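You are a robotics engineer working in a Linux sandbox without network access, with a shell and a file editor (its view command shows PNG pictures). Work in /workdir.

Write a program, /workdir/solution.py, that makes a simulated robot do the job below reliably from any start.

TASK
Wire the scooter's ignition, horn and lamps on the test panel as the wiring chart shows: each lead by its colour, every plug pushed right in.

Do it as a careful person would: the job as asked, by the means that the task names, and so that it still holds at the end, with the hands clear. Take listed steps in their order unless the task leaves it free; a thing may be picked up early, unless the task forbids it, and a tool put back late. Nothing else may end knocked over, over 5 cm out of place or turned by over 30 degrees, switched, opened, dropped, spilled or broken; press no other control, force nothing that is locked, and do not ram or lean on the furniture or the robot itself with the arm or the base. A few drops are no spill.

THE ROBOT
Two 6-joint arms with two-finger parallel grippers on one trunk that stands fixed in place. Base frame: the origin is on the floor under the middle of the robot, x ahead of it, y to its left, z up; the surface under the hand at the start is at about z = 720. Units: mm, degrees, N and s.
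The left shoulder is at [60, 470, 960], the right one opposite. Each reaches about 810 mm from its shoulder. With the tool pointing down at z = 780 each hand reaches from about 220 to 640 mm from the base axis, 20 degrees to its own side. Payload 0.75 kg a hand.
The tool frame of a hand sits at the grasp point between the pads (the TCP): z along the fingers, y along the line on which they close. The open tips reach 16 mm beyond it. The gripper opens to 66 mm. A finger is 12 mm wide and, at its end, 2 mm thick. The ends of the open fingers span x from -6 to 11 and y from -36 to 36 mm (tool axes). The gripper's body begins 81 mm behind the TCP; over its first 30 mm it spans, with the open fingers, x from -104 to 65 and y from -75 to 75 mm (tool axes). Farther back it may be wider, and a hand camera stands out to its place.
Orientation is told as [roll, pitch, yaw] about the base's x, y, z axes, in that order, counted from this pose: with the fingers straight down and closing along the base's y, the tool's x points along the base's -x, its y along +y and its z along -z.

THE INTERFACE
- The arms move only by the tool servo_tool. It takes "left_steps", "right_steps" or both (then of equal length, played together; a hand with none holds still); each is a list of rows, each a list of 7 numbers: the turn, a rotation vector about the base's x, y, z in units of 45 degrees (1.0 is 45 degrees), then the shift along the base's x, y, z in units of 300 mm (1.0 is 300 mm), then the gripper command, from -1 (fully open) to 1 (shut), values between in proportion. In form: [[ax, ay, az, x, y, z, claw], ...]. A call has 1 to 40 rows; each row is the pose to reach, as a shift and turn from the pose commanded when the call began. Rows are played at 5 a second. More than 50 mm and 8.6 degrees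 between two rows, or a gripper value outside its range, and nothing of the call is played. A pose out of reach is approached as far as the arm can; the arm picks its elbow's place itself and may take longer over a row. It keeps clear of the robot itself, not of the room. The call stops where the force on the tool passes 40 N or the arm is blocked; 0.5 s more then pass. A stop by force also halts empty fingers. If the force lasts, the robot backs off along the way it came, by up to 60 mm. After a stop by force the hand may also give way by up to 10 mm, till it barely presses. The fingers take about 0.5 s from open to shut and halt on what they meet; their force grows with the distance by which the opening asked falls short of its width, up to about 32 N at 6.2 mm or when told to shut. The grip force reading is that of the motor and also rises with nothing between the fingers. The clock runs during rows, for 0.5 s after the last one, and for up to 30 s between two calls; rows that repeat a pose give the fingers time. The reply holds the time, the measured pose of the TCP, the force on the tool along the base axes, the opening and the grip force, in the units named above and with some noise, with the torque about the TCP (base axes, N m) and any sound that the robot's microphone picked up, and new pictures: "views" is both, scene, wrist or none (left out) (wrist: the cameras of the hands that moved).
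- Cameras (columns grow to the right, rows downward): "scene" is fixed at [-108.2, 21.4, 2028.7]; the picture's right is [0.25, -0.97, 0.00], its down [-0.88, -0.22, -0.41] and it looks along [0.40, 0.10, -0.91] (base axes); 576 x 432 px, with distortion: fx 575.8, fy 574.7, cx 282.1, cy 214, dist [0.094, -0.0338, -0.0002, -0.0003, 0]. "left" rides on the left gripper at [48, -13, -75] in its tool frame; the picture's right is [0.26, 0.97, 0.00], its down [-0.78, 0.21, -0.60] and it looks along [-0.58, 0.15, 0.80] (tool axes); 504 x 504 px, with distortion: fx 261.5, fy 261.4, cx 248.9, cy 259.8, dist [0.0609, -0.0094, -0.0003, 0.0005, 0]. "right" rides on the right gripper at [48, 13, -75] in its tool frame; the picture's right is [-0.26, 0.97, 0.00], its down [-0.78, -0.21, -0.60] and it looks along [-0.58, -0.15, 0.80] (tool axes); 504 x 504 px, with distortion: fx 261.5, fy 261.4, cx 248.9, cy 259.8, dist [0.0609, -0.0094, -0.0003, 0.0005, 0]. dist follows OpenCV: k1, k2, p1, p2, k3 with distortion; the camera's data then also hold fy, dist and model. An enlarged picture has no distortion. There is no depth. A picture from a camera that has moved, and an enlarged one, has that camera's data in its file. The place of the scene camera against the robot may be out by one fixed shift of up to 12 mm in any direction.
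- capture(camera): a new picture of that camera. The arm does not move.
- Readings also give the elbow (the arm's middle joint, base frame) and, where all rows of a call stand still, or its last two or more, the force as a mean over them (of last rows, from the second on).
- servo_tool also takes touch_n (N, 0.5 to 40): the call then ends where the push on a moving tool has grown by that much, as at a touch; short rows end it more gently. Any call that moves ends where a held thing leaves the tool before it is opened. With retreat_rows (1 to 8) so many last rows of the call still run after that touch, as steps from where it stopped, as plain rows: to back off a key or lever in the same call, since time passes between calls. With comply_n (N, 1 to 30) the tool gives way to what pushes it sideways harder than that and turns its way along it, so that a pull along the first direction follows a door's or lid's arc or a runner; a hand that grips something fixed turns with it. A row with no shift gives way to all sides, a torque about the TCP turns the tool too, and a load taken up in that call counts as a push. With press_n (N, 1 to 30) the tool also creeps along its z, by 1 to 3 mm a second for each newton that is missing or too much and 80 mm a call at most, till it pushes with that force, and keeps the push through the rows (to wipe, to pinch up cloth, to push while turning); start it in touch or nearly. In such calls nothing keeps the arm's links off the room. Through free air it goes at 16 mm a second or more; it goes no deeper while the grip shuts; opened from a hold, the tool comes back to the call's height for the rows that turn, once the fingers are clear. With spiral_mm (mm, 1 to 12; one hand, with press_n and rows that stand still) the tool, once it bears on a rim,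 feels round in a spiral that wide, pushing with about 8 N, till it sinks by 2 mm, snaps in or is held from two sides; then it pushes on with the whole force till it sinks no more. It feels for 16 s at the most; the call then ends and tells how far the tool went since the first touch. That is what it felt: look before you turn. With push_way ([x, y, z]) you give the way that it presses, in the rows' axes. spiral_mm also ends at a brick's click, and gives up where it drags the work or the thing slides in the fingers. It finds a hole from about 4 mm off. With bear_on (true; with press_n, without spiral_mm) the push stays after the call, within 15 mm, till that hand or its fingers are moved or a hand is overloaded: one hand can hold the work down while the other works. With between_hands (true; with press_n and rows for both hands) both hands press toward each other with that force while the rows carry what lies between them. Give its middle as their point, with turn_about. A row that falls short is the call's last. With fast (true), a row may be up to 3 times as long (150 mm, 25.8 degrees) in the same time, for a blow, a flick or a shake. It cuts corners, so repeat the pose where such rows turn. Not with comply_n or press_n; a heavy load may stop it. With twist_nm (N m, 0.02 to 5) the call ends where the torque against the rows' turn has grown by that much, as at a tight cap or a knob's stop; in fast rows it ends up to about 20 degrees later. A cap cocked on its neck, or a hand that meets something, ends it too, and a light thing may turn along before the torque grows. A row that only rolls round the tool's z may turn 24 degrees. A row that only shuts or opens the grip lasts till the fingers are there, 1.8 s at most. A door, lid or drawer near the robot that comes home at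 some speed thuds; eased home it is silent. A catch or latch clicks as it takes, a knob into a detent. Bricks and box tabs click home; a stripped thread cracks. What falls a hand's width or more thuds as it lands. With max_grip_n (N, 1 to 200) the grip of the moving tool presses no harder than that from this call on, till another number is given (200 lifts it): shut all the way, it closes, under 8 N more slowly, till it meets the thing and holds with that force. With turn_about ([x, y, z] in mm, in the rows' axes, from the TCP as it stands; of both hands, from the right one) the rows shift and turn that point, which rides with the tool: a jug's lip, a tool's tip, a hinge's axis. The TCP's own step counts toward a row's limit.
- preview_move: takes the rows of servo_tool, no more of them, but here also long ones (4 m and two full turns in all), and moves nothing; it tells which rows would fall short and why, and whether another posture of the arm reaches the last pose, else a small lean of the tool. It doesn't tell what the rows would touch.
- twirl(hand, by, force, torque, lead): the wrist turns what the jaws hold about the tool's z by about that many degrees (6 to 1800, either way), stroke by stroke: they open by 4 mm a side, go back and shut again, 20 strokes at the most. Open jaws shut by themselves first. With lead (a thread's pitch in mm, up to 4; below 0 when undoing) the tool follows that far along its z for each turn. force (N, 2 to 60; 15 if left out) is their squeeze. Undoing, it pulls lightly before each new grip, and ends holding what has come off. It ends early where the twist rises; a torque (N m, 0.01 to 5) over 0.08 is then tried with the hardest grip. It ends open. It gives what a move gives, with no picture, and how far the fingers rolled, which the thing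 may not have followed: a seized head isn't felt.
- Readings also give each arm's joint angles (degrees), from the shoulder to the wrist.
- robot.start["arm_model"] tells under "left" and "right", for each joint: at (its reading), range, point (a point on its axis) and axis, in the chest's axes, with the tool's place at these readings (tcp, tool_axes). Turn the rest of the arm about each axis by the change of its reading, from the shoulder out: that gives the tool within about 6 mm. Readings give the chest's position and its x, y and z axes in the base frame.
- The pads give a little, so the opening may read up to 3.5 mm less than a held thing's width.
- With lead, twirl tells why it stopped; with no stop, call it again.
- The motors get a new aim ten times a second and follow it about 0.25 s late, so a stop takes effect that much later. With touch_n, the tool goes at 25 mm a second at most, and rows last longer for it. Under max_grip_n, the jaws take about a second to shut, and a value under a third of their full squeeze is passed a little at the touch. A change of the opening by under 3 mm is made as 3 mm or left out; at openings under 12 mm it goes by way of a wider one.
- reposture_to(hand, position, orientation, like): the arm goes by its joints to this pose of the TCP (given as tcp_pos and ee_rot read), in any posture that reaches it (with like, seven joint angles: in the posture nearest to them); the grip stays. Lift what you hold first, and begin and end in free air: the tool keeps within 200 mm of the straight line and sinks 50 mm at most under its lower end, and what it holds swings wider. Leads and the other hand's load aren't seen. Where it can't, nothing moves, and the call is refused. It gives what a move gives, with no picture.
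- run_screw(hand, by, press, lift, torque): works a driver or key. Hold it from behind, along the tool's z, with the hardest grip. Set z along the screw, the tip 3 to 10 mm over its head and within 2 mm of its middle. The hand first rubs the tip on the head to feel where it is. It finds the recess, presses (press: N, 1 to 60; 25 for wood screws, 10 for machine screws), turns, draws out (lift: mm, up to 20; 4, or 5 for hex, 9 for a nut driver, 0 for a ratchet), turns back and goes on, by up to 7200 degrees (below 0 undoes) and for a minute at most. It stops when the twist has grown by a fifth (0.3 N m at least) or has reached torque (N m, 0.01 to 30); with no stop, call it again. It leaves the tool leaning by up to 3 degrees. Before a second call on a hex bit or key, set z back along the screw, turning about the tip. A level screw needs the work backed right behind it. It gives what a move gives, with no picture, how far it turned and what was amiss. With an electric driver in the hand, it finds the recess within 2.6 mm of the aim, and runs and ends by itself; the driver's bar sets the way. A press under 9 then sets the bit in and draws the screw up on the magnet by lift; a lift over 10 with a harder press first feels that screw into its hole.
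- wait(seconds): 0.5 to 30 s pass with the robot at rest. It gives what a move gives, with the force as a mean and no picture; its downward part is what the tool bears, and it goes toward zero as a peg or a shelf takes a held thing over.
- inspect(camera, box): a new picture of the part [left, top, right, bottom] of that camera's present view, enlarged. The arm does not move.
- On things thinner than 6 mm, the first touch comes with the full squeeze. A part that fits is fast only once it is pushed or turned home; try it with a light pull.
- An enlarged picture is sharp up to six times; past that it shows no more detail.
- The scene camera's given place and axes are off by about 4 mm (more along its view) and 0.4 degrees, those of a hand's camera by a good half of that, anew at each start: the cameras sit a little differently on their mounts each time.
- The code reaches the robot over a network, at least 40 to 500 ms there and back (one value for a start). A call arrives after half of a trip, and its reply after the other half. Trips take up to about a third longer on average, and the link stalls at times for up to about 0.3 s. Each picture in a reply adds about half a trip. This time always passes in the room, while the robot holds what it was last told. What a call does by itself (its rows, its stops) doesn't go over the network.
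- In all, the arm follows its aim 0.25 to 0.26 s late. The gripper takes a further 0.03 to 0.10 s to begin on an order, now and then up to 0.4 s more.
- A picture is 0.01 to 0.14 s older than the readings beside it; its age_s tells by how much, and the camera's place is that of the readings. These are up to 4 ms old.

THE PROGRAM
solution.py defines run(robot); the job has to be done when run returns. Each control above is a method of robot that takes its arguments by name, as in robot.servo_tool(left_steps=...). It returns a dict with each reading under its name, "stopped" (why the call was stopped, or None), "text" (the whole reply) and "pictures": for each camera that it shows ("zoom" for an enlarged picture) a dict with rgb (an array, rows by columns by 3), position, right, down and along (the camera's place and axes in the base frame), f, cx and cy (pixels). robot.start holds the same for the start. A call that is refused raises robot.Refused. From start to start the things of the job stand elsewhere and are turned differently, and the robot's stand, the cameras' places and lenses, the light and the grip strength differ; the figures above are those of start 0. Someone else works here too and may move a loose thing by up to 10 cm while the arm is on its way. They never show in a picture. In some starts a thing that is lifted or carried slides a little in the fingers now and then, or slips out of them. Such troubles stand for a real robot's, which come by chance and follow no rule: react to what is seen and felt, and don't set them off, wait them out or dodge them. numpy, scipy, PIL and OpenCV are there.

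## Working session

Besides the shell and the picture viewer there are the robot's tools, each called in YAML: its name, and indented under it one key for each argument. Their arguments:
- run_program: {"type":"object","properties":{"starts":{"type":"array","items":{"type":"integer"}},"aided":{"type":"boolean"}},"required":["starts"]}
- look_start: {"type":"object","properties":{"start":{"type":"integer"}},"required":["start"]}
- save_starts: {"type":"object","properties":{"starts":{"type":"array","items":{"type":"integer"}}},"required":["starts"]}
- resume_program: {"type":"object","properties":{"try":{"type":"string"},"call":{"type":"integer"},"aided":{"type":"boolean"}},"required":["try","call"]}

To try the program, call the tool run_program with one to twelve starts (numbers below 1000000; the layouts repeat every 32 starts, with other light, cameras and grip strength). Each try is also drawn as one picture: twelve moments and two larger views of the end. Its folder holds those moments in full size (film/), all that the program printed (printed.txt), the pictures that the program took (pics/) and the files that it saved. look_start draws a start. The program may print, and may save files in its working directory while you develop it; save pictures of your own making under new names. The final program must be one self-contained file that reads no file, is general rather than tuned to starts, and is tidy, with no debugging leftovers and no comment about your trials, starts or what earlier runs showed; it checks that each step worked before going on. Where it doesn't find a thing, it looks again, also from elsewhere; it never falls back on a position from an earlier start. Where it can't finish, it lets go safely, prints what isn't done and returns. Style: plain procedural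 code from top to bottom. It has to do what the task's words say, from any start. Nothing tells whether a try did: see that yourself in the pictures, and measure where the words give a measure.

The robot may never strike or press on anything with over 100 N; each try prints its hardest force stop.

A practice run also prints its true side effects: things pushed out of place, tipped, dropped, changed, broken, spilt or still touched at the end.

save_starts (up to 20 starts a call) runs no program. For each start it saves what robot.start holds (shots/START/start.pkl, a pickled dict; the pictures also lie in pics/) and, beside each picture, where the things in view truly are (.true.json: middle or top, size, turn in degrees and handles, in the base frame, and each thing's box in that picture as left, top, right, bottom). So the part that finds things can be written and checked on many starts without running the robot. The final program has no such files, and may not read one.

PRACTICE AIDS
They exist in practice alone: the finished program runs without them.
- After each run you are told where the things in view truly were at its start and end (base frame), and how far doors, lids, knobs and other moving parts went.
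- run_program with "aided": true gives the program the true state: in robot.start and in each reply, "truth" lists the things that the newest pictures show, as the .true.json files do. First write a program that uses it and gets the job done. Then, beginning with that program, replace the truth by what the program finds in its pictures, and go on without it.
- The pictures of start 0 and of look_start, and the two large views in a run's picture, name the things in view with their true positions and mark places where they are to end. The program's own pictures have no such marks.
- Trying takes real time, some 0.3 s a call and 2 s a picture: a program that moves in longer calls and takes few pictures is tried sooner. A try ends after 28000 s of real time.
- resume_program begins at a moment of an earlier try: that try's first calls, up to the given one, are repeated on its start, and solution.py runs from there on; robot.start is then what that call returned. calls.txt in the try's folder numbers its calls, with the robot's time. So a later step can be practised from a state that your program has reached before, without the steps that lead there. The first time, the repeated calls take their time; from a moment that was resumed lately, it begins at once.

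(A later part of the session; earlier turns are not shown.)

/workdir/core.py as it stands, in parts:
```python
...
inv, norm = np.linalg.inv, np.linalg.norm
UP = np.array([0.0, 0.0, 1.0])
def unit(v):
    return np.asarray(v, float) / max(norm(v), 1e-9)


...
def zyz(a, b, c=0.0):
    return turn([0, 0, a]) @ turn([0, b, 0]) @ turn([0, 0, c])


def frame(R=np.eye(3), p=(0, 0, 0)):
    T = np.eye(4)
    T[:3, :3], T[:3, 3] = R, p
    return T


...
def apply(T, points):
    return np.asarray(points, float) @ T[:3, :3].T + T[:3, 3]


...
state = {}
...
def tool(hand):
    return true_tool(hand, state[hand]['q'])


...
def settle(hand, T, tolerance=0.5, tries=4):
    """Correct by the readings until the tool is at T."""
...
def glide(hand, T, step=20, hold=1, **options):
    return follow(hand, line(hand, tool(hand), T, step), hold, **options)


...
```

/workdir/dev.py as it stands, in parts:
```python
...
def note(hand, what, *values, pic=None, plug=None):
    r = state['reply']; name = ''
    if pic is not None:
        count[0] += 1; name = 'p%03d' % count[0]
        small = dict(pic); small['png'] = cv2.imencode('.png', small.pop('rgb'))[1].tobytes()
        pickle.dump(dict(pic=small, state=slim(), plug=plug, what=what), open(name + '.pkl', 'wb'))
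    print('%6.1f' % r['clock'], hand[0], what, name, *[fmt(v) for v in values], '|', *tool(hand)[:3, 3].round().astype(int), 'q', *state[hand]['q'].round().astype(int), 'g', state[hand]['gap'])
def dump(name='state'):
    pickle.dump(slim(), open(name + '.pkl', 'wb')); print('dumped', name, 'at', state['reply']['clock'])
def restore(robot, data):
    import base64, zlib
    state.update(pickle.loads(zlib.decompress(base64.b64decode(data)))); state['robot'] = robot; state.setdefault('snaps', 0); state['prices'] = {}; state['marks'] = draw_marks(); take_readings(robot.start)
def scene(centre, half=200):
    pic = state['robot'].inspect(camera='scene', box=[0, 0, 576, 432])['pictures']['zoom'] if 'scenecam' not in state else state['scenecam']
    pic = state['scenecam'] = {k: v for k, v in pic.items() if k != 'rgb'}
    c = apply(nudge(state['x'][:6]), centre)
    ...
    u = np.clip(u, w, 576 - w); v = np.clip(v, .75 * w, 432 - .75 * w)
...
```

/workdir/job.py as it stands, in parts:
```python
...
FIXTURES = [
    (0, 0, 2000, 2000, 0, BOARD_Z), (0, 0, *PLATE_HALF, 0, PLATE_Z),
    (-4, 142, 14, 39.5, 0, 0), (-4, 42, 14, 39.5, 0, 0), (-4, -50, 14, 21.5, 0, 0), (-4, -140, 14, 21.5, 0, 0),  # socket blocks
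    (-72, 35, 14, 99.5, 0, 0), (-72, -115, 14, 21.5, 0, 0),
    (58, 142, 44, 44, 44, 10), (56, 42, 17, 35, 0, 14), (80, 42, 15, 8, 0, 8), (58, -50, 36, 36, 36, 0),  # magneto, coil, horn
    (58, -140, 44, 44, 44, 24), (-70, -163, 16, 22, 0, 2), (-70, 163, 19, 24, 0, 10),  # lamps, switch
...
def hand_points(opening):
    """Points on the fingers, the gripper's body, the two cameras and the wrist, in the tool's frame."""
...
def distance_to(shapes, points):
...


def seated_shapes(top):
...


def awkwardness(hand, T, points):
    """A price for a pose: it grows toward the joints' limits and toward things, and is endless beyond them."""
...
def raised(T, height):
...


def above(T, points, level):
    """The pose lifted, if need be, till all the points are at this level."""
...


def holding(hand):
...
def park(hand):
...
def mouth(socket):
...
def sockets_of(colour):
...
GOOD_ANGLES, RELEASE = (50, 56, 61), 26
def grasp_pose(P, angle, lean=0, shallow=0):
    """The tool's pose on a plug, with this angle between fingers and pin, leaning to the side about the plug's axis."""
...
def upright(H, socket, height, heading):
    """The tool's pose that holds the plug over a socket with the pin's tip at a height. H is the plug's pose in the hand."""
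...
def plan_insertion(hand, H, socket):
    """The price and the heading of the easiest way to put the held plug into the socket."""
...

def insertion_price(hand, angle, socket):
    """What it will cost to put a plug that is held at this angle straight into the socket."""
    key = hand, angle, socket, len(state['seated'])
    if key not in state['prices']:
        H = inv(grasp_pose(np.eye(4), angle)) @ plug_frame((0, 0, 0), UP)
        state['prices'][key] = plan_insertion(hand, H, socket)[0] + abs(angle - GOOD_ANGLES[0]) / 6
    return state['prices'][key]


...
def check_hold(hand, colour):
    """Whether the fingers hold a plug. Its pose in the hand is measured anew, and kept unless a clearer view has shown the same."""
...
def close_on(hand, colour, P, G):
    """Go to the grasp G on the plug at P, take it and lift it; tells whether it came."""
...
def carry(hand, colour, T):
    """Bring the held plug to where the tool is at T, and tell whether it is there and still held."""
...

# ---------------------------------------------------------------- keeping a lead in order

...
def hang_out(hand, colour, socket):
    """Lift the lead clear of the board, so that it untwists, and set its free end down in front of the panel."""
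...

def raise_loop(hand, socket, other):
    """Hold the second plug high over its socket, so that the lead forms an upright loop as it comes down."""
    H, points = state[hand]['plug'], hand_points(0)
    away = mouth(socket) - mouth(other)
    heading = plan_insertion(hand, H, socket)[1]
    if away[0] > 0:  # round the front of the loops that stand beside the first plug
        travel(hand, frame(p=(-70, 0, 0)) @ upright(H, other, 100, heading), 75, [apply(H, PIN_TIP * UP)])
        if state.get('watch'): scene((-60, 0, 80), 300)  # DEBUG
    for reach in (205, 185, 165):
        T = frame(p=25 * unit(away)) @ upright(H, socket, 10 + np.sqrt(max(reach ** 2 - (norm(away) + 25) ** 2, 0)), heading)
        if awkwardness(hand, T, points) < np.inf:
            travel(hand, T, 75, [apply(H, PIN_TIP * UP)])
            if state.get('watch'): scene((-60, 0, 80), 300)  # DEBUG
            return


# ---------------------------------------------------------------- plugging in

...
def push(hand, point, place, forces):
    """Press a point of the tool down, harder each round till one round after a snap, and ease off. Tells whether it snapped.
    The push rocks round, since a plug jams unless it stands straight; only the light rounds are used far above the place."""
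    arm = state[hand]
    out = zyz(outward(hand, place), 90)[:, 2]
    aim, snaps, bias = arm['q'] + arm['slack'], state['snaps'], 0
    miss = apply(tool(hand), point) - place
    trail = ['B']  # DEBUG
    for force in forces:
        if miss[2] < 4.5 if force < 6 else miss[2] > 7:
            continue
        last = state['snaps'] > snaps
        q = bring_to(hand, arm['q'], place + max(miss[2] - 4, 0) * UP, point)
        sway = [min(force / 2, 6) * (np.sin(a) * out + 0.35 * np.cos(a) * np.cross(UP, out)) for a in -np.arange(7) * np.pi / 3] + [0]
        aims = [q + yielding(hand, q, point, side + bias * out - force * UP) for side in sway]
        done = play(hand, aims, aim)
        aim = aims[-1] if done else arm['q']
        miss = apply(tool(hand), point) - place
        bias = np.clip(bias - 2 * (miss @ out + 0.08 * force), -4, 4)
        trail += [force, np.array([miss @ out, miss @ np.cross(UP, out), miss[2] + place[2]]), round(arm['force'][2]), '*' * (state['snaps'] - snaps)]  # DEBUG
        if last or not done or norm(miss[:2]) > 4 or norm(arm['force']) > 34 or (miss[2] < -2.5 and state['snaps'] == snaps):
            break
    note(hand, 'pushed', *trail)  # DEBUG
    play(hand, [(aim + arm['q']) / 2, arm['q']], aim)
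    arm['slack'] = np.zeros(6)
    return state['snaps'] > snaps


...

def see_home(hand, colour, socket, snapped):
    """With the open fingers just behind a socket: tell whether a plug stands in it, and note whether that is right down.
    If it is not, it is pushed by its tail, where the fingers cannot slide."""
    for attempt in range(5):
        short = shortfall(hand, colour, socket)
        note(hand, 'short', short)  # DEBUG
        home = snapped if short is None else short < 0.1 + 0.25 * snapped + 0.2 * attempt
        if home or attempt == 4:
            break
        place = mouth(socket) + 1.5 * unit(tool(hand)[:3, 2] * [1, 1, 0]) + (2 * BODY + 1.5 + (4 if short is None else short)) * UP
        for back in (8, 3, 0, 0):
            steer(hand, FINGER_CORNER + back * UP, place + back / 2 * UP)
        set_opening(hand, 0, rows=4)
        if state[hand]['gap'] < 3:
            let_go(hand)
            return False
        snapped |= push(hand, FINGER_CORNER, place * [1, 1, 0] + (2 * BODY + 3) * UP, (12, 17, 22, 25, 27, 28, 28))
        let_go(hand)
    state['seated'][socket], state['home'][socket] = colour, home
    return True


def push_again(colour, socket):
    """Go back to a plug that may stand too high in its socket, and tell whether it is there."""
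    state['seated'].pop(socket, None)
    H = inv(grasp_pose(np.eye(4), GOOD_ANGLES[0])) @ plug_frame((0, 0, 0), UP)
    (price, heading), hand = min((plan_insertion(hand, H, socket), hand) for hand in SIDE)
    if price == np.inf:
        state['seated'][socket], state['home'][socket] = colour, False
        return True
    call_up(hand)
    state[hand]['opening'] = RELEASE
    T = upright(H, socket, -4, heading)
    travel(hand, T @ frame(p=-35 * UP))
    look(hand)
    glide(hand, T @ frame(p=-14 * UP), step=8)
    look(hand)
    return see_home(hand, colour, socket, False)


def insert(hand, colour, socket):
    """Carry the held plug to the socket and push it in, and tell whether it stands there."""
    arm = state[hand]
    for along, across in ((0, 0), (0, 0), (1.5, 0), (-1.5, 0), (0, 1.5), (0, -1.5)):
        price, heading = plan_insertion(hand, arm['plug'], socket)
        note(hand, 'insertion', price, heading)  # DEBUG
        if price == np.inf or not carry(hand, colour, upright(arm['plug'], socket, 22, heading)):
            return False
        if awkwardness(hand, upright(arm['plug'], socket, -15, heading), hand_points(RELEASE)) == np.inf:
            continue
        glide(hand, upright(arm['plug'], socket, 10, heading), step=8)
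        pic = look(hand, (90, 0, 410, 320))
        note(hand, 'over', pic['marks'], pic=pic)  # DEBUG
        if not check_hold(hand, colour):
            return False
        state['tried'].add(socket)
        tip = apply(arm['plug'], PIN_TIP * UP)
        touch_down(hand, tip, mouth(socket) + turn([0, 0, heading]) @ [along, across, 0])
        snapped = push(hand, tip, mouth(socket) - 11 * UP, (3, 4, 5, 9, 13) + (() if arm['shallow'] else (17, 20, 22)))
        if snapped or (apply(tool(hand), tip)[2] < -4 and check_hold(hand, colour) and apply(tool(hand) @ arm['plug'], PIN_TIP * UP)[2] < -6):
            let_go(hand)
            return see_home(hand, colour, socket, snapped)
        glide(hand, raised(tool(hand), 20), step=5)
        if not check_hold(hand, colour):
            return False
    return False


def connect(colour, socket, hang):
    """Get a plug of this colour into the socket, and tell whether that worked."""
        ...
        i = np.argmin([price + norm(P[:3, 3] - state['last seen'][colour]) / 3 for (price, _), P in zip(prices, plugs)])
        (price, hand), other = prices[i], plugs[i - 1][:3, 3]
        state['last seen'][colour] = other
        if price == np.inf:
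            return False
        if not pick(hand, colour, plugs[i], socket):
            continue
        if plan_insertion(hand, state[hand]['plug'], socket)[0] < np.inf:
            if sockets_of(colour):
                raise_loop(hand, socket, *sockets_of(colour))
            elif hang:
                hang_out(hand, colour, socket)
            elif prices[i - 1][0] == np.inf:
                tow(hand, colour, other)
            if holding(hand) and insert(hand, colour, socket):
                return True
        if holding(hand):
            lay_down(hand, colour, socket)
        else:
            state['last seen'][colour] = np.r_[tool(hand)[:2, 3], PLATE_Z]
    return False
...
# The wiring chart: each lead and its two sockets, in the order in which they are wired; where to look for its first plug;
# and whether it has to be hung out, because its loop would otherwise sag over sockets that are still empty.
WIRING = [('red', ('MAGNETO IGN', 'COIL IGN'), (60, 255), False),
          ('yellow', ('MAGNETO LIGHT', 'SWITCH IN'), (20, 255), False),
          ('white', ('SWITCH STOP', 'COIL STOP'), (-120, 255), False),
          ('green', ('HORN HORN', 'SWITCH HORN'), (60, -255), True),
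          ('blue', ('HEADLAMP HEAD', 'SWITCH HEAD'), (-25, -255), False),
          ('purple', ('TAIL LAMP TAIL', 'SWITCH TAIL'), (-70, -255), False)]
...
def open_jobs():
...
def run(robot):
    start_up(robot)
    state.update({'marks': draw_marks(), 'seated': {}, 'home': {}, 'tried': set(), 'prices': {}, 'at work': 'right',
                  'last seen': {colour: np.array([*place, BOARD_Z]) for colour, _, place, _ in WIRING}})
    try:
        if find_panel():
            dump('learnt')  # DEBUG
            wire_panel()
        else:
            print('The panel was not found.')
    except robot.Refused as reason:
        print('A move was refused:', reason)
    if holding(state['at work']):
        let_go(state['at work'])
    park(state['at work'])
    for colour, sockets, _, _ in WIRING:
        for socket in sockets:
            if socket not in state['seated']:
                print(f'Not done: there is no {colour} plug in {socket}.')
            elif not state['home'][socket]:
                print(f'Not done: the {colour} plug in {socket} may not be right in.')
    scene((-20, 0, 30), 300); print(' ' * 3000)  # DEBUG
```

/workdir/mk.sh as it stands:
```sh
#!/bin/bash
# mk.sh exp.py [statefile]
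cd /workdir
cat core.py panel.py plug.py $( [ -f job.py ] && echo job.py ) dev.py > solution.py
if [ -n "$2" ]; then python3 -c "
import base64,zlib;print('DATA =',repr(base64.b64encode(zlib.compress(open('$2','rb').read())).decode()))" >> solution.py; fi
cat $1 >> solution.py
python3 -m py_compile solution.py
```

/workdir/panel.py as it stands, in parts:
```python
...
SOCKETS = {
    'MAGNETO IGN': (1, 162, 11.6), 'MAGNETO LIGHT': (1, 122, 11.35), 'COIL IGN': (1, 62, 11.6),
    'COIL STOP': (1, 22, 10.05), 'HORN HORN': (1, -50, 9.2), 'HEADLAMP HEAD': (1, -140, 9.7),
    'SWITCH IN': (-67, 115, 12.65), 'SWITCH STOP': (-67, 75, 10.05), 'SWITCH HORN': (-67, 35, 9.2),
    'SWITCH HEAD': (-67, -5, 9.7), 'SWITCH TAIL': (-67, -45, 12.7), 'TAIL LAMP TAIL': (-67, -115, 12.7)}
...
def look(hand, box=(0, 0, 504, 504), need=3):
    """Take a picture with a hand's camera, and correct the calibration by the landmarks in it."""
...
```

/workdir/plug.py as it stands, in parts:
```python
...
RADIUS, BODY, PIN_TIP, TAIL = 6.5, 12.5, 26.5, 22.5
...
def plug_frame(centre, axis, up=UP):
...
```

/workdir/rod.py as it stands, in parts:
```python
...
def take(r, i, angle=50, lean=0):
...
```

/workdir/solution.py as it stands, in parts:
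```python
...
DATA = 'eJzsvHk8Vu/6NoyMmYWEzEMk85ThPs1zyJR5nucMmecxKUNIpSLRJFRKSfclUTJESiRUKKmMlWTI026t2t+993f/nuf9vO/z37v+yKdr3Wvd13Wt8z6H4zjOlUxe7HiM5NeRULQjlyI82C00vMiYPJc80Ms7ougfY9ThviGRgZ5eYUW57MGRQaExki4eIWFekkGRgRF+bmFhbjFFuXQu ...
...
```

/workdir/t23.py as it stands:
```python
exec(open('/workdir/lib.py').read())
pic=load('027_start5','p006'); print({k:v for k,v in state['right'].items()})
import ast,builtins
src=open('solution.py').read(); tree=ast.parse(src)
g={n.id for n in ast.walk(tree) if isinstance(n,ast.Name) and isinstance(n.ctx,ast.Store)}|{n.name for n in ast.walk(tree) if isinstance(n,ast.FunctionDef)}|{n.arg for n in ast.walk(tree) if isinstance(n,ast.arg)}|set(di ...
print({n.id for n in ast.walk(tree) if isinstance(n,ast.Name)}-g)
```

```bash
cd /workdir && cp job.py job_v5.py && python3 - <<'EOF'
import re
s=open('job.py').read()
# remove raise_loop
a=s.index('def raise_loop('); b=s.index('# ---------------------------------------------------------------- plugging in')
s=s[:a]+'''# Sockets over which the loops of earlier leads may sag, and the ways to come to a socket in turn: the pin's height
# and how far it goes on beyond the socket, or None for straight from above.
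CROWDED = ('SWITCH HORN', 'SWITCH HEAD', 'SWITCH TAIL', 'TAIL LAMP TAIL')
SWEEPS = [(5, 10), (2, 30), None, (2, 45)]


def run_up(hand, socket, heading):
    """The longest level move up to a socket that there is room for, or None."""
    T, points = upright(state[hand]['plug'], socket, 2, heading), hand_points(2 * RADIUS)
    limit = awkwardness(hand, T, points) + 5
    moves = [length * zyz(way, 90)[:, 2] for length in (55, 45, 35, 25) for way in (25, 0, 50)]
    return next((move for move in moves if awkwardness(hand, frame(p=-move) @ T, points) < limit), None)


def approach(hand, colour, socket, heading):
    """Bring the held plug just over the socket, and tell whether it is there. Where a loop may be in the way,
    the plug comes low from the front and pushes it aside; from above it would press the loop down and trap it."""
    sweep = SWEEPS[(state['drawn'][socket] + 2 * (socket not in CROWDED)) % 4]
    move = run_up(hand, socket, heading) if sweep else None
    if move is None:
        if not carry(hand, colour, upright(state[hand]['plug'], socket, 22, heading)):
            return False
        glide(hand, upright(state[hand]['plug'], socket, 10, heading), step=8)
        return True
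    height, beyond = sweep
    way, aside = unit(move), 4 * np.cross(UP, unit(move))
    if not carry(hand, colour, frame(p=aside - move) @ upright(state[hand]['plug'], socket, 22, heading)):
        return False
    pic = look(hand, (90, 0, 410, 320))
    note(hand, 'front', pic['marks'], move, pic=pic)  # DEBUG
    T = frame(p=aside) @ upright(state[hand]['plug'], socket, height, heading)
    while beyond > 0 and (awkwardness(hand, frame(p=beyond * way) @ T, hand_points(2 * RADIUS)) == np.inf
                          or distance_to(FIXTURES + seated_shapes(36), np.array([mouth(socket) + (beyond + 8) * way + aside + UP]))[0] < 0):
        beyond -= 5
    glide(hand, frame(p=-move) @ T, step=8)
    settle(hand, frame(p=-move) @ T, tolerance=1.5, tries=2)
    glide(hand, frame(p=beyond * way) @ T, step=6)
    note(hand, 'swept', beyond, apply(tool(hand) @ state[hand]['plug'], PIN_TIP * UP) - mouth(socket))  # DEBUG
    glide(hand, frame(p=beyond * way + (6 - height) * UP) @ T, hold=0)
    glide(hand, upright(state[hand]['plug'], socket, 6, heading), step=8)
    return True


'''+s[b:]
s=s.replace('''def insertion_price(hand, angle, socket):''','''def ideal_hold(angle):
    """The pose in the hand of a plug that is held as planned."""
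    return inv(grasp_pose(np.eye(4), angle)) @ plug_frame((0, 0, 0), UP)


def insertion_price(hand, angle, socket):''')
s=s.replace('''        H = inv(grasp_pose(np.eye(4), angle)) @ plug_frame((0, 0, 0), UP)
        state['prices'][key] = plan_insertion(hand, H, socket)[0]''','''        state['prices'][key] = plan_insertion(hand, ideal_hold(angle), socket)[0]''')
s=s.replace("    H = inv(grasp_pose(np.eye(4), GOOD_ANGLES[0])) @ plug_frame((0, 0, 0), UP)\n","    H = ideal_hold(GOOD_ANGLES[0])\n")
s=s.replace('''        last = state['snaps'] > snaps
        q = bring_to''','''        last = state['snaps'] > snaps
        force = min(force, 17) if last else force
        q = bring_to''')
s=s.replace('''def see_home(hand, colour, socket, snapped):
    """With the open fingers just behind a socket: tell whether a plug stands in it, and note whether that is right down.
    If it is not, it is pushed by its tail, where the fingers cannot slide."""''','''def draw_out(hand, colour, socket, short):
    """Take a plug that will not go home by its body again, and lift it clear of whatever lies under it."""
    state['drawn'][socket] += 1
    H = ideal_hold(np.clip(np.degrees(np.arccos(state[hand]['plug'][2, 2])), min(GOOD_ANGLES), max(GOOD_ANGLES)))
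    G = upright(H, socket, short + BODY - PIN_TIP, plan_insertion(hand, H, socket)[1])
    note(hand, 'DRAW', socket)  # DEBUG
    glide(hand, G @ frame(p=-14 * UP), step=8)
    state[hand]['shallow'] = False
    if close_on(hand, colour, G @ H, G):
        glide(hand, raised(G, 80))


def see_home(hand, colour, socket, snapped, may_draw=False):
    """With the open fingers just behind a socket: tell whether a plug stands in it, and note whether that is right down.
    If it is not, it is pushed by its tail, where the fingers cannot slide; if it still won't snap, it may be drawn out."""''')
s=s.replace('''        if home or attempt == 4:
            break
        place =''','''        if home or attempt == 4:
            break
        if may_draw and attempt and not snapped and (short or 0) > 1.2:
            draw_out(hand, colour, socket, short)
            return False
        place =''')
s=s.replace('''        if price == np.inf or not carry(hand, colour, upright(arm['plug'], socket, 22, heading)):
            return False
        if awkwardness(hand, upright(arm['plug'], socket, -15, heading), hand_points(RELEASE)) == np.inf:
            continue
        glide(hand, upright(arm['plug'], socket, 10, heading), step=8)
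''','''        if price == np.inf or not approach(hand, colour, socket, heading):
            return False
''')
s=s.replace('''        if not check_hold(hand, colour):
            return False
        state['tried'].add(socket)''','''        if not check_hold(hand, colour):
            return False
        if awkwardness(hand, upright(arm['plug'], socket, -15, heading), hand_points(RELEASE)) == np.inf:
            continue
        state['tried'].add(socket)''')
s=s.replace('''            return see_home(hand, colour, socket, snapped)
        glide(hand, raised(tool(hand), 20), step=5)''','''            return see_home(hand, colour, socket, snapped, state['drawn'][socket] < 3) or (holding(hand) and insert(hand, colour, socket))
        glide(hand, raised(tool(hand), 20), step=5)''')
s=s.replace('''            if sockets_of(colour):
                raise_loop(hand, socket, *sockets_of(colour))
            elif hang:
                hang_out(hand, colour, socket)
            elif prices[i - 1][0] == np.inf:''','''            if hang and not sockets_of(colour):
                hang_out(hand, colour, socket)
            elif prices[i - 1][0] == np.inf:''')
s=s.replace("""# and whether it has to be hung out, because its loop would otherwise sag over sockets that are still empty.""","""# and whether it has to be hung out, because its second plug would otherwise be dragged to where it is hard to take.""")
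s=s.replace("(-120, 255), False)","(-70, 255), False)").replace("(-25, -255), False)","(-25, -255), True)")
s=s.replace("'tried': set(), 'prices': {},","'tried': set(), 'drawn': dict.fromkeys(SOCKETS, 0), 'prices': {},")
s=s.replace("keeping a lead in order","keeping the leads in order")
open('job.py','w').write(s)
EOF
sed -i "s/state.setdefault('snaps', 0);/state.setdefault('snaps', 0); state.setdefault('drawn', dict.fromkeys(SOCKETS, 0)); state.setdefault('home', {s: True for s in state['seated']});/" dev.py
diff job_v5.py job.py | grep -c '^[<>]'; ./mk.sh empty.py && python3 t23.py; grep -n "dumped" runs/028_start49/printed.txt runs/028_start33/printed.txt | head -30; grep -n -E " 70[5-9]\.| 71[0-2]\." runs/028_start49/calls.txt | head; grep -n -E " 112[3-9]\." runs/028_start33/calls.txt | head
```

```text
108
{'shoulder': array([  60., -470.,  960.]), 'opening': 66.0, 'plug': None, 'slack': array([ 0.1 , -0.79,  0.22, -0.1 , -0.1 , -0.05]), 'seen_at': array([59.46, 32.47, 86.91,  8.14, 28.69, -4.8 ]), 'mount': array([[ -0.26,  -0.78,  -0.58,  47.7 ],
       [  0.97,  -0.21,  -0.15,  12.65],
       [  0.  ,  -0.6 ,   0.8 , -75.25],
       [  0.  ,   0.  ,   0.  ,   1.  ]]), 'q': array([59.46, 32.47, 86.91,  8.14, 28.69, -4.8 ]), 'gap': 66.1, 'force': array([ 3.2,  6.9, -1.3])}
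{'Rotation', 'np', 'pickle', 'reason', 'cv2', 'base64', 'zlib', 'gaussian_filter1d'}
runs/028_start49/printed.txt:15:dumped learnt at 63.3
runs/028_start49/printed.txt:38:dumped MAGNETO_IGN at 118.7
runs/028_start49/printed.txt:65:dumped COIL_IGN at 201.0
runs/028_start49/printed.txt:88:dumped MAGNETO_LIGHT at 261.7
runs/028_start49/printed.txt:110:dumped SWITCH_IN at 316.1
runs/028_start49/printed.txt:148:dumped SWITCH_STOP at 403.1
runs/028_start49/printed.txt:184:dumped COIL_STOP at 471.4
runs/028_start49/printed.txt:215:dumped HORN_HORN at 577.5
runs/028_start49/printed.txt:244:dumped SWITCH_HORN at 650.9
runs/028_start49/printed.txt:267:dumped HEADLAMP_HEAD at 708.3
runs/028_start49/printed.txt:430:dumped SWITCH_HEAD at 1134.9
runs/028_start49/printed.txt:519:dumped TAIL_LAMP_TAIL at 1258.8
runs/028_start49/printed.txt:605:dumped SWITCH_TAIL at 1380.8
runs/028_start49/printed.txt:742:dumped SWITCH_HEAD at 1572.1
runs/028_start49/printed.txt:831:dumped TAIL_LAMP_TAIL at 1696.7
runs/028_start49/printed.txt:919:dumped SWITCH_TAIL at 1818.6
runs/028_start49/printed.txt:1000:dumped SWITCH_HEAD at 1990.7
runs/028_start49/printed.txt:1090:dumped TAIL_LAMP_TAIL at 2122.7
runs/028_start49/printed.txt:1178:dumped SWITCH_TAIL at 2247.1
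runs/028_start33/printed.txt:14:dumped learnt at 49.6
runs/028_start33/printed.txt:37:dumped MAGNETO_IGN at 100.0
runs/028_start33/printed.txt:64:dumped COIL_IGN at 183.8
runs/028_start33/printed.txt:87:dumped MAGNETO_LIGHT at 229.9
runs/028_start33/printed.txt:109:dumped SWITCH_IN at 281.0
runs/028_start33/printed.txt:141:dumped SWITCH_STOP at 379.7
runs/028_start33/printed.txt:168:dumped COIL_STOP at 443.7
runs/028_start33/printed.txt:292:dumped HORN_HORN at 702.9
runs/028_start33/printed.txt:318:dumped SWITCH_HORN at 738.2
runs/028_start33/printed.txt:346:dumped HEADLAMP_HEAD at 817.7
runs/028_start33/printed.txt:450:dumped SWITCH_HEAD at 1068.5
429:429 705.5 s servo_tool
430:430 707.0 s servo_tool
431:431 708.3 s servo_tool
432:432 708.4 s inspect
433:433 708.8 s inspect
741:741 1123.6 s servo_tool
742:742 1124.9 s servo_tool
743:743 1126.1 s servo_tool
744:744 1126.2 s inspect
745:745 1126.4 s inspect
```

```bash
cd /workdir && cat > e19.py <<'EOF'


def run(robot):
    restore(robot, DATA)
    for colour, socket, hang in open_jobs()[:3]:
        print('RESULT', colour, socket, connect(colour, socket, hang), state['home'].get(socket)); scene((-20, 0, 30), 300); dump(socket.replace(' ', '_'))
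    park(state['at work'])
    scene((-20, 0, 30), 300)
EOF
./mk.sh e19.py runs/028_start49/HEADLAMP_HEAD.pkl
```

```text
(no output)
```

resume_program:
  try: "runs/028_start49"
  call: 431

```text
start 49: the program ran to its end; ended at 1217 s after 315 calls; force stops 2, the hardest at 40 N; side effects: none; picture: runs/033_start49/film.png
truly, at the start (base frame, mm): red lead middle [575.0, 381.0, 735.0]; red plug middle [552.0, 298.0, 739.0], turned 0.0 degrees; red plug middle [600.0, 298.0, 739.0], turned 0.0 degrees; yellow lead middle [486.0, 381.0, 735.0]; yellow plug middle [462.0, 297.0, 739.0], turned 0.0 degrees; yellow plug middle [510.0, 297.0, 739.0], turned 0.0 degrees; white lead middle [395.0, 381.0, 735.0]; white plug middle [372.0, 297.0, 739.0], turned 0.0 degrees; white plug middle [420.0, 297.0, 739.0], turned 0.0 degrees; green lead middle [578.0, -287.0, 735.0]; green plug middle [553.0, -203.0, 739.0], turned 0.0 degrees; green plug middle [601.0, -203.0, 739.0], turned 0.0 degrees; blue lead middle [488.0, -287.0, 735.0]; blue plug middle [463.0, -204.0, 739.0], turned 0.0 degrees; blue plug middle [511.0, -204.0, 739.0], turned 0.0 degrees; purple lead middle [397.0, -288.0, 735.0]
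truly, at the end (base frame, mm): red lead middle [523.0, 166.0, 844.0]; red plug middle [488.0, 207.0, 779.0], turned -163.0 degrees; red plug middle [489.0, 107.0, 779.0], turned -140.0 degrees; yellow lead middle [457.0, 125.0, 821.0]; yellow plug middle [421.0, 160.0, 778.0], turned -177.0 degrees; yellow plug middle [488.0, 167.0, 779.0], turned -167.0 degrees; white lead middle [441.0, 60.0, 797.0]; white plug middle [421.0, 120.0, 779.0], turned -152.0 degrees; white plug middle [489.0, 67.0, 779.0], turned 23.0 degrees; green lead middle [447.0, 9.0, 797.0]; green plug middle [421.0, 80.0, 779.0], turned 23.0 degrees; green plug middle [489.0, -5.0, 779.0], turned 3.0 degrees; blue lead middle [464.0, -24.0, 837.0]; blue plug middle [421.0, 39.0, 781.0], turned 91.0 degrees; blue plug middle [490.0, -95.0, 779.0], turned 11.0 degrees; purple lead middle [453.0, -34.0, 838.0]
 p049 0.80 0.04 True [2.6 0.1 12.4] 62.77 | -76 -45 53 q 64 42 99 -111 37 138 g 12.8
1090.5 r insertion  0.01 25 | -76 -45 53 q 64 42 99 -111 37 138 g 12.8
1093.9 r held p050 0.80 0.37 True [2.8 0.1 12.2] 64.38 | -114 -88 58 q 66 35 113 -116 41 147 g 12.8
1093.9 r front p051 11 [35.4 42.1 0.0] | -115 -89 58 q 66 35 113 -116 41 147 g 12.8
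1101.6 r swept  10 [1.1 10.9 2.2] | -75 -38 37 q 64 45 97 -114 38 141 g 12.8
1103.7 r over p052 7 | -74 -43 46 q 64 43 99 -116 39 143 g 12.8
1103.7 r held p053 0.76 0.39 True [2.6 0.1 12.4] 62.69 | -74 -43 46 q 64 43 99 -116 39 143 g 12.8
1113.1 r enter  [1.6 1.6 4.9] [-0.9 1.5 3.1] [-1.2 0.4 0.4] [-0.50 0.07 -0.70] | -78 -50 34 q 64 44 100 -116 39 143 g 12.8
1127.3 r pushed  B 3 [-0.3 -0.7 -5.8] 5  4 [-0.3 -0.6 -9.8] 8  9 [-0.1 -0.6 -12.1] 10  13 [-0.2 -0.4 -12.6] 14  17 [-0.7 -0.3 -13.3] 19 * 17 [-0.8 -0.3 -13.3] 17 * | -77 -50 21 q 63 46 100 -118 38 144 g 12.8
1131.0 r plug p054 purple 0.98 0.79 [-68.0 -45.0 13.8] [0.04 -0.01 -1.00] | -87 -54 35 q 64 43 102 -116 38 144 g 25.7
1131.0 r short  1.26 | -87 -54 35 q 64 43 102 -116 38 144 g 25.7
1153.6 r pushed  B 12 [2.4 -0.8 30.4] 14  17 [1.8 -0.4 29.7] 20  22 [1.6 -0.6 29.5] 26  25 [1.5 -0.6 29.3] 30  27 [1.5 -0.7 29.0] 32  28 [1.3 -0.7 28.7] 31  28 [1.4 -0.7 28.6] 32  | -74 -48 43 q 63 43 100 -119 39 144 g 5.0
1158.0 r plug p055 purple 1.00 0.84 [-68.1 -45.3 13.7] [0.04 0.01 -1.00] | -84 -49 61 q 64 40 103 -118 39 144 g 26.1
1158.0 r short  0.88 | -84 -49 61 q 64 40 103 -118 39 144 g 26.1
1180.5 r pushed  B 12 [1.1 -0.7 28.1] 12  17 [0.2 -0.6 27.7] 19  22 [0.4 -0.5 27.5] 25  25 [0.3 -0.5 27.2] 26  27 [0.4 -0.4 27.1] 27  28 [0.3 -0.5 26.9] 29  28 [0.4 -0.4 26.7] 29  | -75 -49 41 q 63 43 101 -121 39 144 g 6.3
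1184.3 r plug p056 purple 1.00 0.80 [-68.1 -45.2 13.6] [0.03 0.01 -1.00] | -85 -51 58 q 64 40 104 -119 39 143 g 26.3
1184.3 r short  0.80 | -85 -51 58 q 64 40 104 -119 39 143 g 26.3
1206.5 r pushed  B 12 [0.7 -0.6 28.7] 11  17 [0.5 -0.5 28.5] 17  22 [0.3 -0.6 28.3] 23  25 [0.3 -0.5 28.1] 28  27 [0.0 -0.5 28.2] 27  28 [-0.1 -0.5 28.1] 29  28 [0.1 -0.3 28.0] 26  | -75 -49 43 q 63 43 102 -123 40 144 g 5.8
1210.3 r plug p057 purple 0.97 0.81 [-68.3 -45.4 13.4] [0.03 0.01 -1.00] | -85 -54 59 q 64 40 105 -121 40 143 g 25.7
1210.3 r short  0.52 | -85 -54 59 q 64 40 105 -121 40 143 g 25.7
RESULT purple SWITCH TAIL True True
1210.3 l scene p058 | -189 398 271 q -7 -21 115 3 88 -2 g 66.1
dumped SWITCH_TAIL at 1210.3
1216.8 l scene p059 | -189 398 271 q -7 -21 115 3 88 -2 g 66.1
```

```bash
cd /workdir && sed -e 's/  */ /g' runs/033_start49/printed.txt | grep -vE " plug p| overlook | options " | cut -c1-235 | head -90
```

```text
 714.1 r grasp 7.14 (32, 61, -12, 0) [-19.6 -219.6 -26.8] -166.21 | -19 -245 152 q 32 29 75 4 75 -1 g 65.5
 726.2 r down [-0.2 -0.1 -0.1 -0.5 1.3 -0.9] | -13 -219 -15 q 29 60 55 19 82 5 g 31.7
 729.4 r held p005 0.74 2.99 True [4.2 0.0 16.2] 65.66 | -15 -220 11 q 29 57 56 19 84 5 g 12.2
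 729.4 r insertion 0.13 25 | -15 -220 11 q 29 57 56 19 84 5 g 12.2
 737.4 r held p006 0.67 1.10 True [4.8 -0.0 17.3] 66.37 | -114 -50 60 q 69 39 104 -111 43 141 g 12.2
 737.4 r front p007 14 [35.4 42.1 0.0] | -114 -50 60 q 69 39 104 -111 43 141 g 12.2
 746.0 r swept 10 [0.4 8.8 0.7] | -79 -2 39 q 67 50 87 -106 40 133 g 12.2
 748.1 r over p008 6 | -79 -7 47 q 66 48 90 -109 39 136 g 12.2
 748.1 r held p009 0.76 0.88 True [5.4 0.0 17.2] 67.58 | -79 -7 47 q 66 48 90 -109 39 136 g 12.2
 755.5 r enter [-0.7 -1.9 0.9] [0.1 0.3 2.7] [-0.1 0.3 -1.5] [0.4 0.6 -2.0] | -79 -11 36 q 66 49 90 -109 40 136 g 12.2
 767.0 r pushed B 3 [0.1 -0.8 -4.9] 7 4 [0.4 -0.9 -6.6] 9 9 [-0.2 -0.6 -10.3] 12 13 [-1.4 0.1 -13.4] 12 17 [-1.8 0.4 -14.4] 14 | -80 -11 24 q 66 50 89 -109 40 136 g 12.2
 768.1 r held p010 0.74 5.36 True [1.4 0.0 15.2] 64.61 | -80 -10 24 q 66 50 89 -110 40 136 g 12.2
 772.3 r short 4.67 | -91 -12 42 q 68 47 92 -108 40 135 g 26.5
 796.1 r pushed B 12 [0.8 -1.1 29.9] 13 17 [-0.1 -0.6 29.1] 16 22 [-0.1 -0.4 28.7] 25 25 [-0.4 -0.1 28.1] 27 27 [-0.3 0.0 27.9] 28 28 [-0.4 0.1 27.7] 32 28 [-0.4 0.1 27.1] 31 | -76 -10 41 q 66 48 91 -114 40 140 g 6.7
 799.9 r short 1.96 | -87 -13 58 q 67 45 94 -113 40 140 g 25.7
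 799.9 r DRAW SWITCH HEAD | -87 -13 58 q 67 45 94 -113 40 140 g 25.7
 805.3 r down [-0.02 0.07 -0.19 -0.09 -0.49 0.48] | -75 -9 22 q 65 50 87 -102 35 130 g 25.7
 808.4 r held p013 0.76 0.99 True [2.9 0.1 11.7] 57.02 | -76 -11 24 q 65 49 88 -99 33 126 g 12.8
 809.8 r STOP [1.1 1.5 -0.2] stopped in row 2 (right hand): the force on the tool passed its limit at 40 N (the readings are from | -77 -11 24 q 65 49 88 -99 33 126 g 12.8
 809.8 r insertion 0.10 25 | -77 -11 24 q 65 49 88 -99 33 126 g 12.8
 811.5 r STOP [-4.8 -3.1 2.8] stopped in row 5 (right hand): the force on the tool passed its limit at 40 N (the readings are from | -87 -11 31 q 66 46 88 -92 32 117 g 0.0
 811.5 r SHORT [-126.0 -28.2 57.3] | -87 -11 31 q 66 46 88 -92 32 117 g 0.0
 833.1 r short 2.69 | -86 -13 38 q 66 45 84 -70 33 102 g 25.9
 856.0 r pushed B 12 [-0.1 -0.6 28.8] 11 17 [-0.9 -0.5 28.5] 17 22 [-1.2 -0.4 28.1] 23 25 [-1.2 -0.3 28.1] 28 27 [-1.5 -0.4 27.8] 28 28 [-1.3 -0.3 27.8] 30 28 [-1.2 -0.4 27.6] 30 | -73 -8 44 q 65 47 81 -72 34 101 g 6.7
 859.6 r short 1.40 | -81 -9 65 q 66 44 83 -70 36 99 g 25.6
 881.8 r pushed B 12 [1.1 -0.8 27.8] 10 17 [-0.1 -0.8 27.7] 18 22 [0.1 -0.7 27.5] 22 25 [-0.1 -0.6 27.4] 26 27 [0.2 -0.6 26.8] 28 28 [0.1 -0.6 26.8] 28 28 [0.2 -0.5 26.6] 30 | -72 -7 43 q 65 47 83 -78 33 104 g 6.1
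 885.6 r short 0.63 | -83 -8 61 q 66 44 85 -76 34 103 g 26.3
 907.9 r pushed B 12 [1.3 -1.6 27.9] 11 17 [1.1 -1.5 27.8] 15 22 [1.3 -1.7 27.7] 22 25 [1.3 -1.5 27.5] 24 27 [1.3 -1.5 27.4] 26 28 [1.1 -1.2 27.3] 29 28 [1.2 -1.2 27.3] 30 | -72 -7 44 q 65 46 85 -87 31 113 g 5.6
 912.1 r short 0.93 | -81 -9 65 q 65 43 88 -86 32 113 g 25.6
 934.4 r pushed B 12 [1.2 -1.5 29.4] 14 17 [0.9 -1.5 29.3] 19 22 [1.1 -1.4 29.2] 24 25 [1.3 -1.7 29.2] 30 27 [1.3 -1.5 29.1] 29 28 [1.3 -1.5 29.0] 30 28 [1.2 -1.3 29.0] 30 | -72 -8 45 q 64 46 88 -97 32 123 g 5.0
 938.2 r short 0.63 | -81 -12 60 q 65 43 90 -96 32 123 g 26.1
RESULT blue SWITCH HEAD True True
 938.2 l scene p026 | -189 397 271 q -7 -21 115 3 88 -2 g 66.1
dumped SWITCH_HEAD at 938.2
 944.3 r grasp 2.41 (32, 56, 0, 0) [-69.0 -250.8 -28.5] 89.73 | -62 -246 149 q 35 22 88 4 69 -1 g 66.1
 959.7 r down [-0.02 0.05 0.23 0.05 0.65 -0.39] | -69 -261 -19 q 21 36 112 64 34 58 g 32.0
 962.8 r held p032 0.89 1.32 True [1.4 0.1 12.8] 56.38 | -66 -259 12 q 21 31 112 60 36 63 g 12.6
 962.8 r insertion 0.12 20 | -66 -259 12 q 21 31 112 60 36 63 g 12.6
 970.2 r held p033 0.79 0.22 True [1.4 0.1 12.8] 56.85 | -113 -158 57 q 61 27 124 -112 35 145 g 12.6
 970.2 r front p034 12 [35.4 42.1 0.0] | -112 -158 57 q 61 27 124 -112 35 145 g 12.6
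 976.8 r swept 10 [-0.2 7.9 -0.0] | -76 -110 35 q 60 37 109 -109 34 139 g 12.6
 978.9 r over p035 9 | -75 -115 44 q 60 35 111 -110 35 142 g 12.6
 978.9 r held p036 0.73 0.20 True [1.4 0.1 12.9] 56.85 | -75 -114 44 q 60 35 111 -111 35 142 g 12.6
 987.4 r enter [-0.0 -2.5 1.9] [-0.1 -0.3 2.8] [-0.10 -0.25 -0.91] [0.3 0.5 -1.4] | -77 -118 33 q 60 37 111 -111 35 141 g 12.6
1003.5 r pushed B 3 [0.0 -0.8 -4.9] 9 4 [0.2 -0.8 -7.9] 6 9 [0.8 -0.9 -9.0] 14 13 [-0.2 -0.4 -10.2] 14 17 [-1.0 -0.2 -11.2] 20 20 [-1.5 -0.0 -13.0] 19 22 [-1.9 -0.1 -14.6] 21 * | -77 -119 20 q 59 38 111 -114 34 144 g 12.8
1007.7 r short 0.88 | -87 -120 40 q 60 35 113 -112 34 142 g 25.7
1030.0 r pushed B 12 [0.6 -1.0 27.0] 10 17 [0.0 -0.7 26.9] 15 22 [-0.0 -0.6 26.6] 22 25 [-0.2 -0.6 26.4] 23 27 [-0.1 -0.9 26.4] 24 28 [0.0 -0.8 26.1] 27 28 [0.2 -0.4 25.9] 26 | -73 -118 42 q 58 35 113 -121 35 150 g 6.1
1033.7 r short -0.09 | -84 -121 59 q 59 32 116 -119 35 149 g 26.3
RESULT purple TAIL LAMP TAIL True True
1033.7 l scene p039 | -189 397 271 q -7 -21 115 3 88 -2 g 66.1
dumped TAIL_LAMP_TAIL at 1033.7
1040.5 r grasp 5.95 (32, 61, -12, 0) [-109.9 -216.3 -26.7] -158.67 | -109 -244 154 q 39 15 97 4 67 -1 g 66.1
1052.0 r down [-0.03 -0.01 -0.09 0.09 0.24 0.42] | -104 -217 -16 q 35 45 84 20 66 0 g 32.0
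1055.1 r held p044 0.87 0.80 True [2.8 0.1 12.1] 61.61 | -104 -215 13 q 35 42 84 19 70 0 g 12.8
1055.1 r insertion 0.00 25 | -104 -215 13 q 35 42 84 19 70 0 g 12.8
1061.7 r held p045 0.80 0.17 True [2.7 0.0 12.4] 63.00 | -109 -86 59 q 65 35 112 -115 40 145 g 12.8
1061.7 r front p046 10 [35.4 42.1 0.0] | -109 -86 59 q 65 35 112 -115 40 145 g 12.8
1069.2 r swept 10 [-0.1 8.7 -0.4] | -76 -40 34 q 64 45 97 -111 37 139 g 12.8
1071.4 r over p047 7 | -74 -45 43 q 63 43 99 -113 37 141 g 12.8
1071.4 r held p048 0.82 0.14 True [2.7 0.1 12.4] 62.43 | -74 -45 43 q 63 43 99 -113 37 141 g 12.8
1080.7 r enter [-0.2 -1.1 2.4] [-0.1 0.9 3.0] [-0.0 2.7 0.0] [0.2 3.3 -0.2] | -76 -47 34 q 64 44 99 -113 37 141 g 12.8
1087.6 r pushed B 3 [2.1 1.9 -0.2] 10 4 [1.9 2.0 -0.2] 10 5 [1.9 2.0 -0.2] 9 | -77 -46 34 q 64 44 99 -113 38 141 g 12.8
1090.5 r held p049 0.80 0.04 True [2.6 0.1 12.4] 62.77 | -76 -45 53 q 64 42 99 -111 37 138 g 12.8
1090.5 r insertion 0.01 25 | -76 -45 53 q 64 42 99 -111 37 138 g 12.8
1093.9 r held p050 0.80 0.37 True [2.8 0.1 12.2] 64.38 | -114 -88 58 q 66 35 113 -116 41 147 g 12.8
1093.9 r front p051 11 [35.4 42.1 0.0] | -115 -89 58 q 66 35 113 -116 41 147 g 12.8
1101.6 r swept 10 [1.1 10.9 2.2] | -75 -38 37 q 64 45 97 -114 38 141 g 12.8
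1103.7 r over p052 7 | -74 -43 46 q 64 43 99 -116 39 143 g 12.8
1103.7 r held p053 0.76 0.39 True [2.6 0.1 12.4] 62.69 | -74 -43 46 q 64 43 99 -116 39 143 g 12.8
1113.1 r enter [1.6 1.6 4.9] [-0.9 1.5 3.1] [-1.2 0.4 0.4] [-0.50 0.07 -0.70] | -78 -50 34 q 64 44 100 -116 39 143 g 12.8
1127.3 r pushed B 3 [-0.3 -0.7 -5.8] 5 4 [-0.3 -0.6 -9.8] 8 9 [-0.1 -0.6 -12.1] 10 13 [-0.2 -0.4 -12.6] 14 17 [-0.7 -0.3 -13.3] 19 * 17 [-0.8 -0.3 -13.3] 17 * | -77 -50 21 q 63 46 100 -118 38 144 g 12.8
1131.0 r short 1.26 | -87 -54 35 q 64 43 102 -116 38 144 g 25.7
1153.6 r pushed B 12 [2.4 -0.8 30.4] 14 17 [1.8 -0.4 29.7] 20 22 [1.6 -0.6 29.5] 26 25 [1.5 -0.6 29.3] 30 27 [1.5 -0.7 29.0] 32 28 [1.3 -0.7 28.7] 31 28 [1.4 -0.7 28.6] 32 | -74 -48 43 q 63 43 100 -119 39 144 g 5.0
1158.0 r short 0.88 | -84 -49 61 q 64 40 103 -118 39 144 g 26.1
1180.5 r pushed B 12 [1.1 -0.7 28.1] 12 17 [0.2 -0.6 27.7] 19 22 [0.4 -0.5 27.5] 25 25 [0.3 -0.5 27.2] 26 27 [0.4 -0.4 27.1] 27 28 [0.3 -0.5 26.9] 29 28 [0.4 -0.4 26.7] 29 | -75 -49 41 q 63 43 101 -121 39 144 g 6.3
1184.3 r short 0.80 | -85 -51 58 q 64 40 104 -119 39 143 g 26.3
1206.5 r pushed B 12 [0.7 -0.6 28.7] 11 17 [0.5 -0.5 28.5] 17 22 [0.3 -0.6 28.3] 23 25 [0.3 -0.5 28.1] 28 27 [0.0 -0.5 28.2] 27 28 [-0.1 -0.5 28.1] 29 28 [0.1 -0.3 28.0] 26 | -75 -49 43 q 63 43 102 -123 40 144 g 5.8
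1210.3 r short 0.52 | -85 -54 59 q 64 40 105 -121 40 143 g 25.7
RESULT purple SWITCH TAIL True True
1210.3 l scene p058 | -189 398 271 q -7 -21 115 3 88 -2 g 66.1
dumped SWITCH_TAIL at 1210.3
1216.8 l scene p059 | -189 398 271 q -7 -21 115 3 88 -2 g 66.1
```

```bash
cd /workdir && python3 show.py 033_start49 5 380 front over scene
```

```text
(no output)
```

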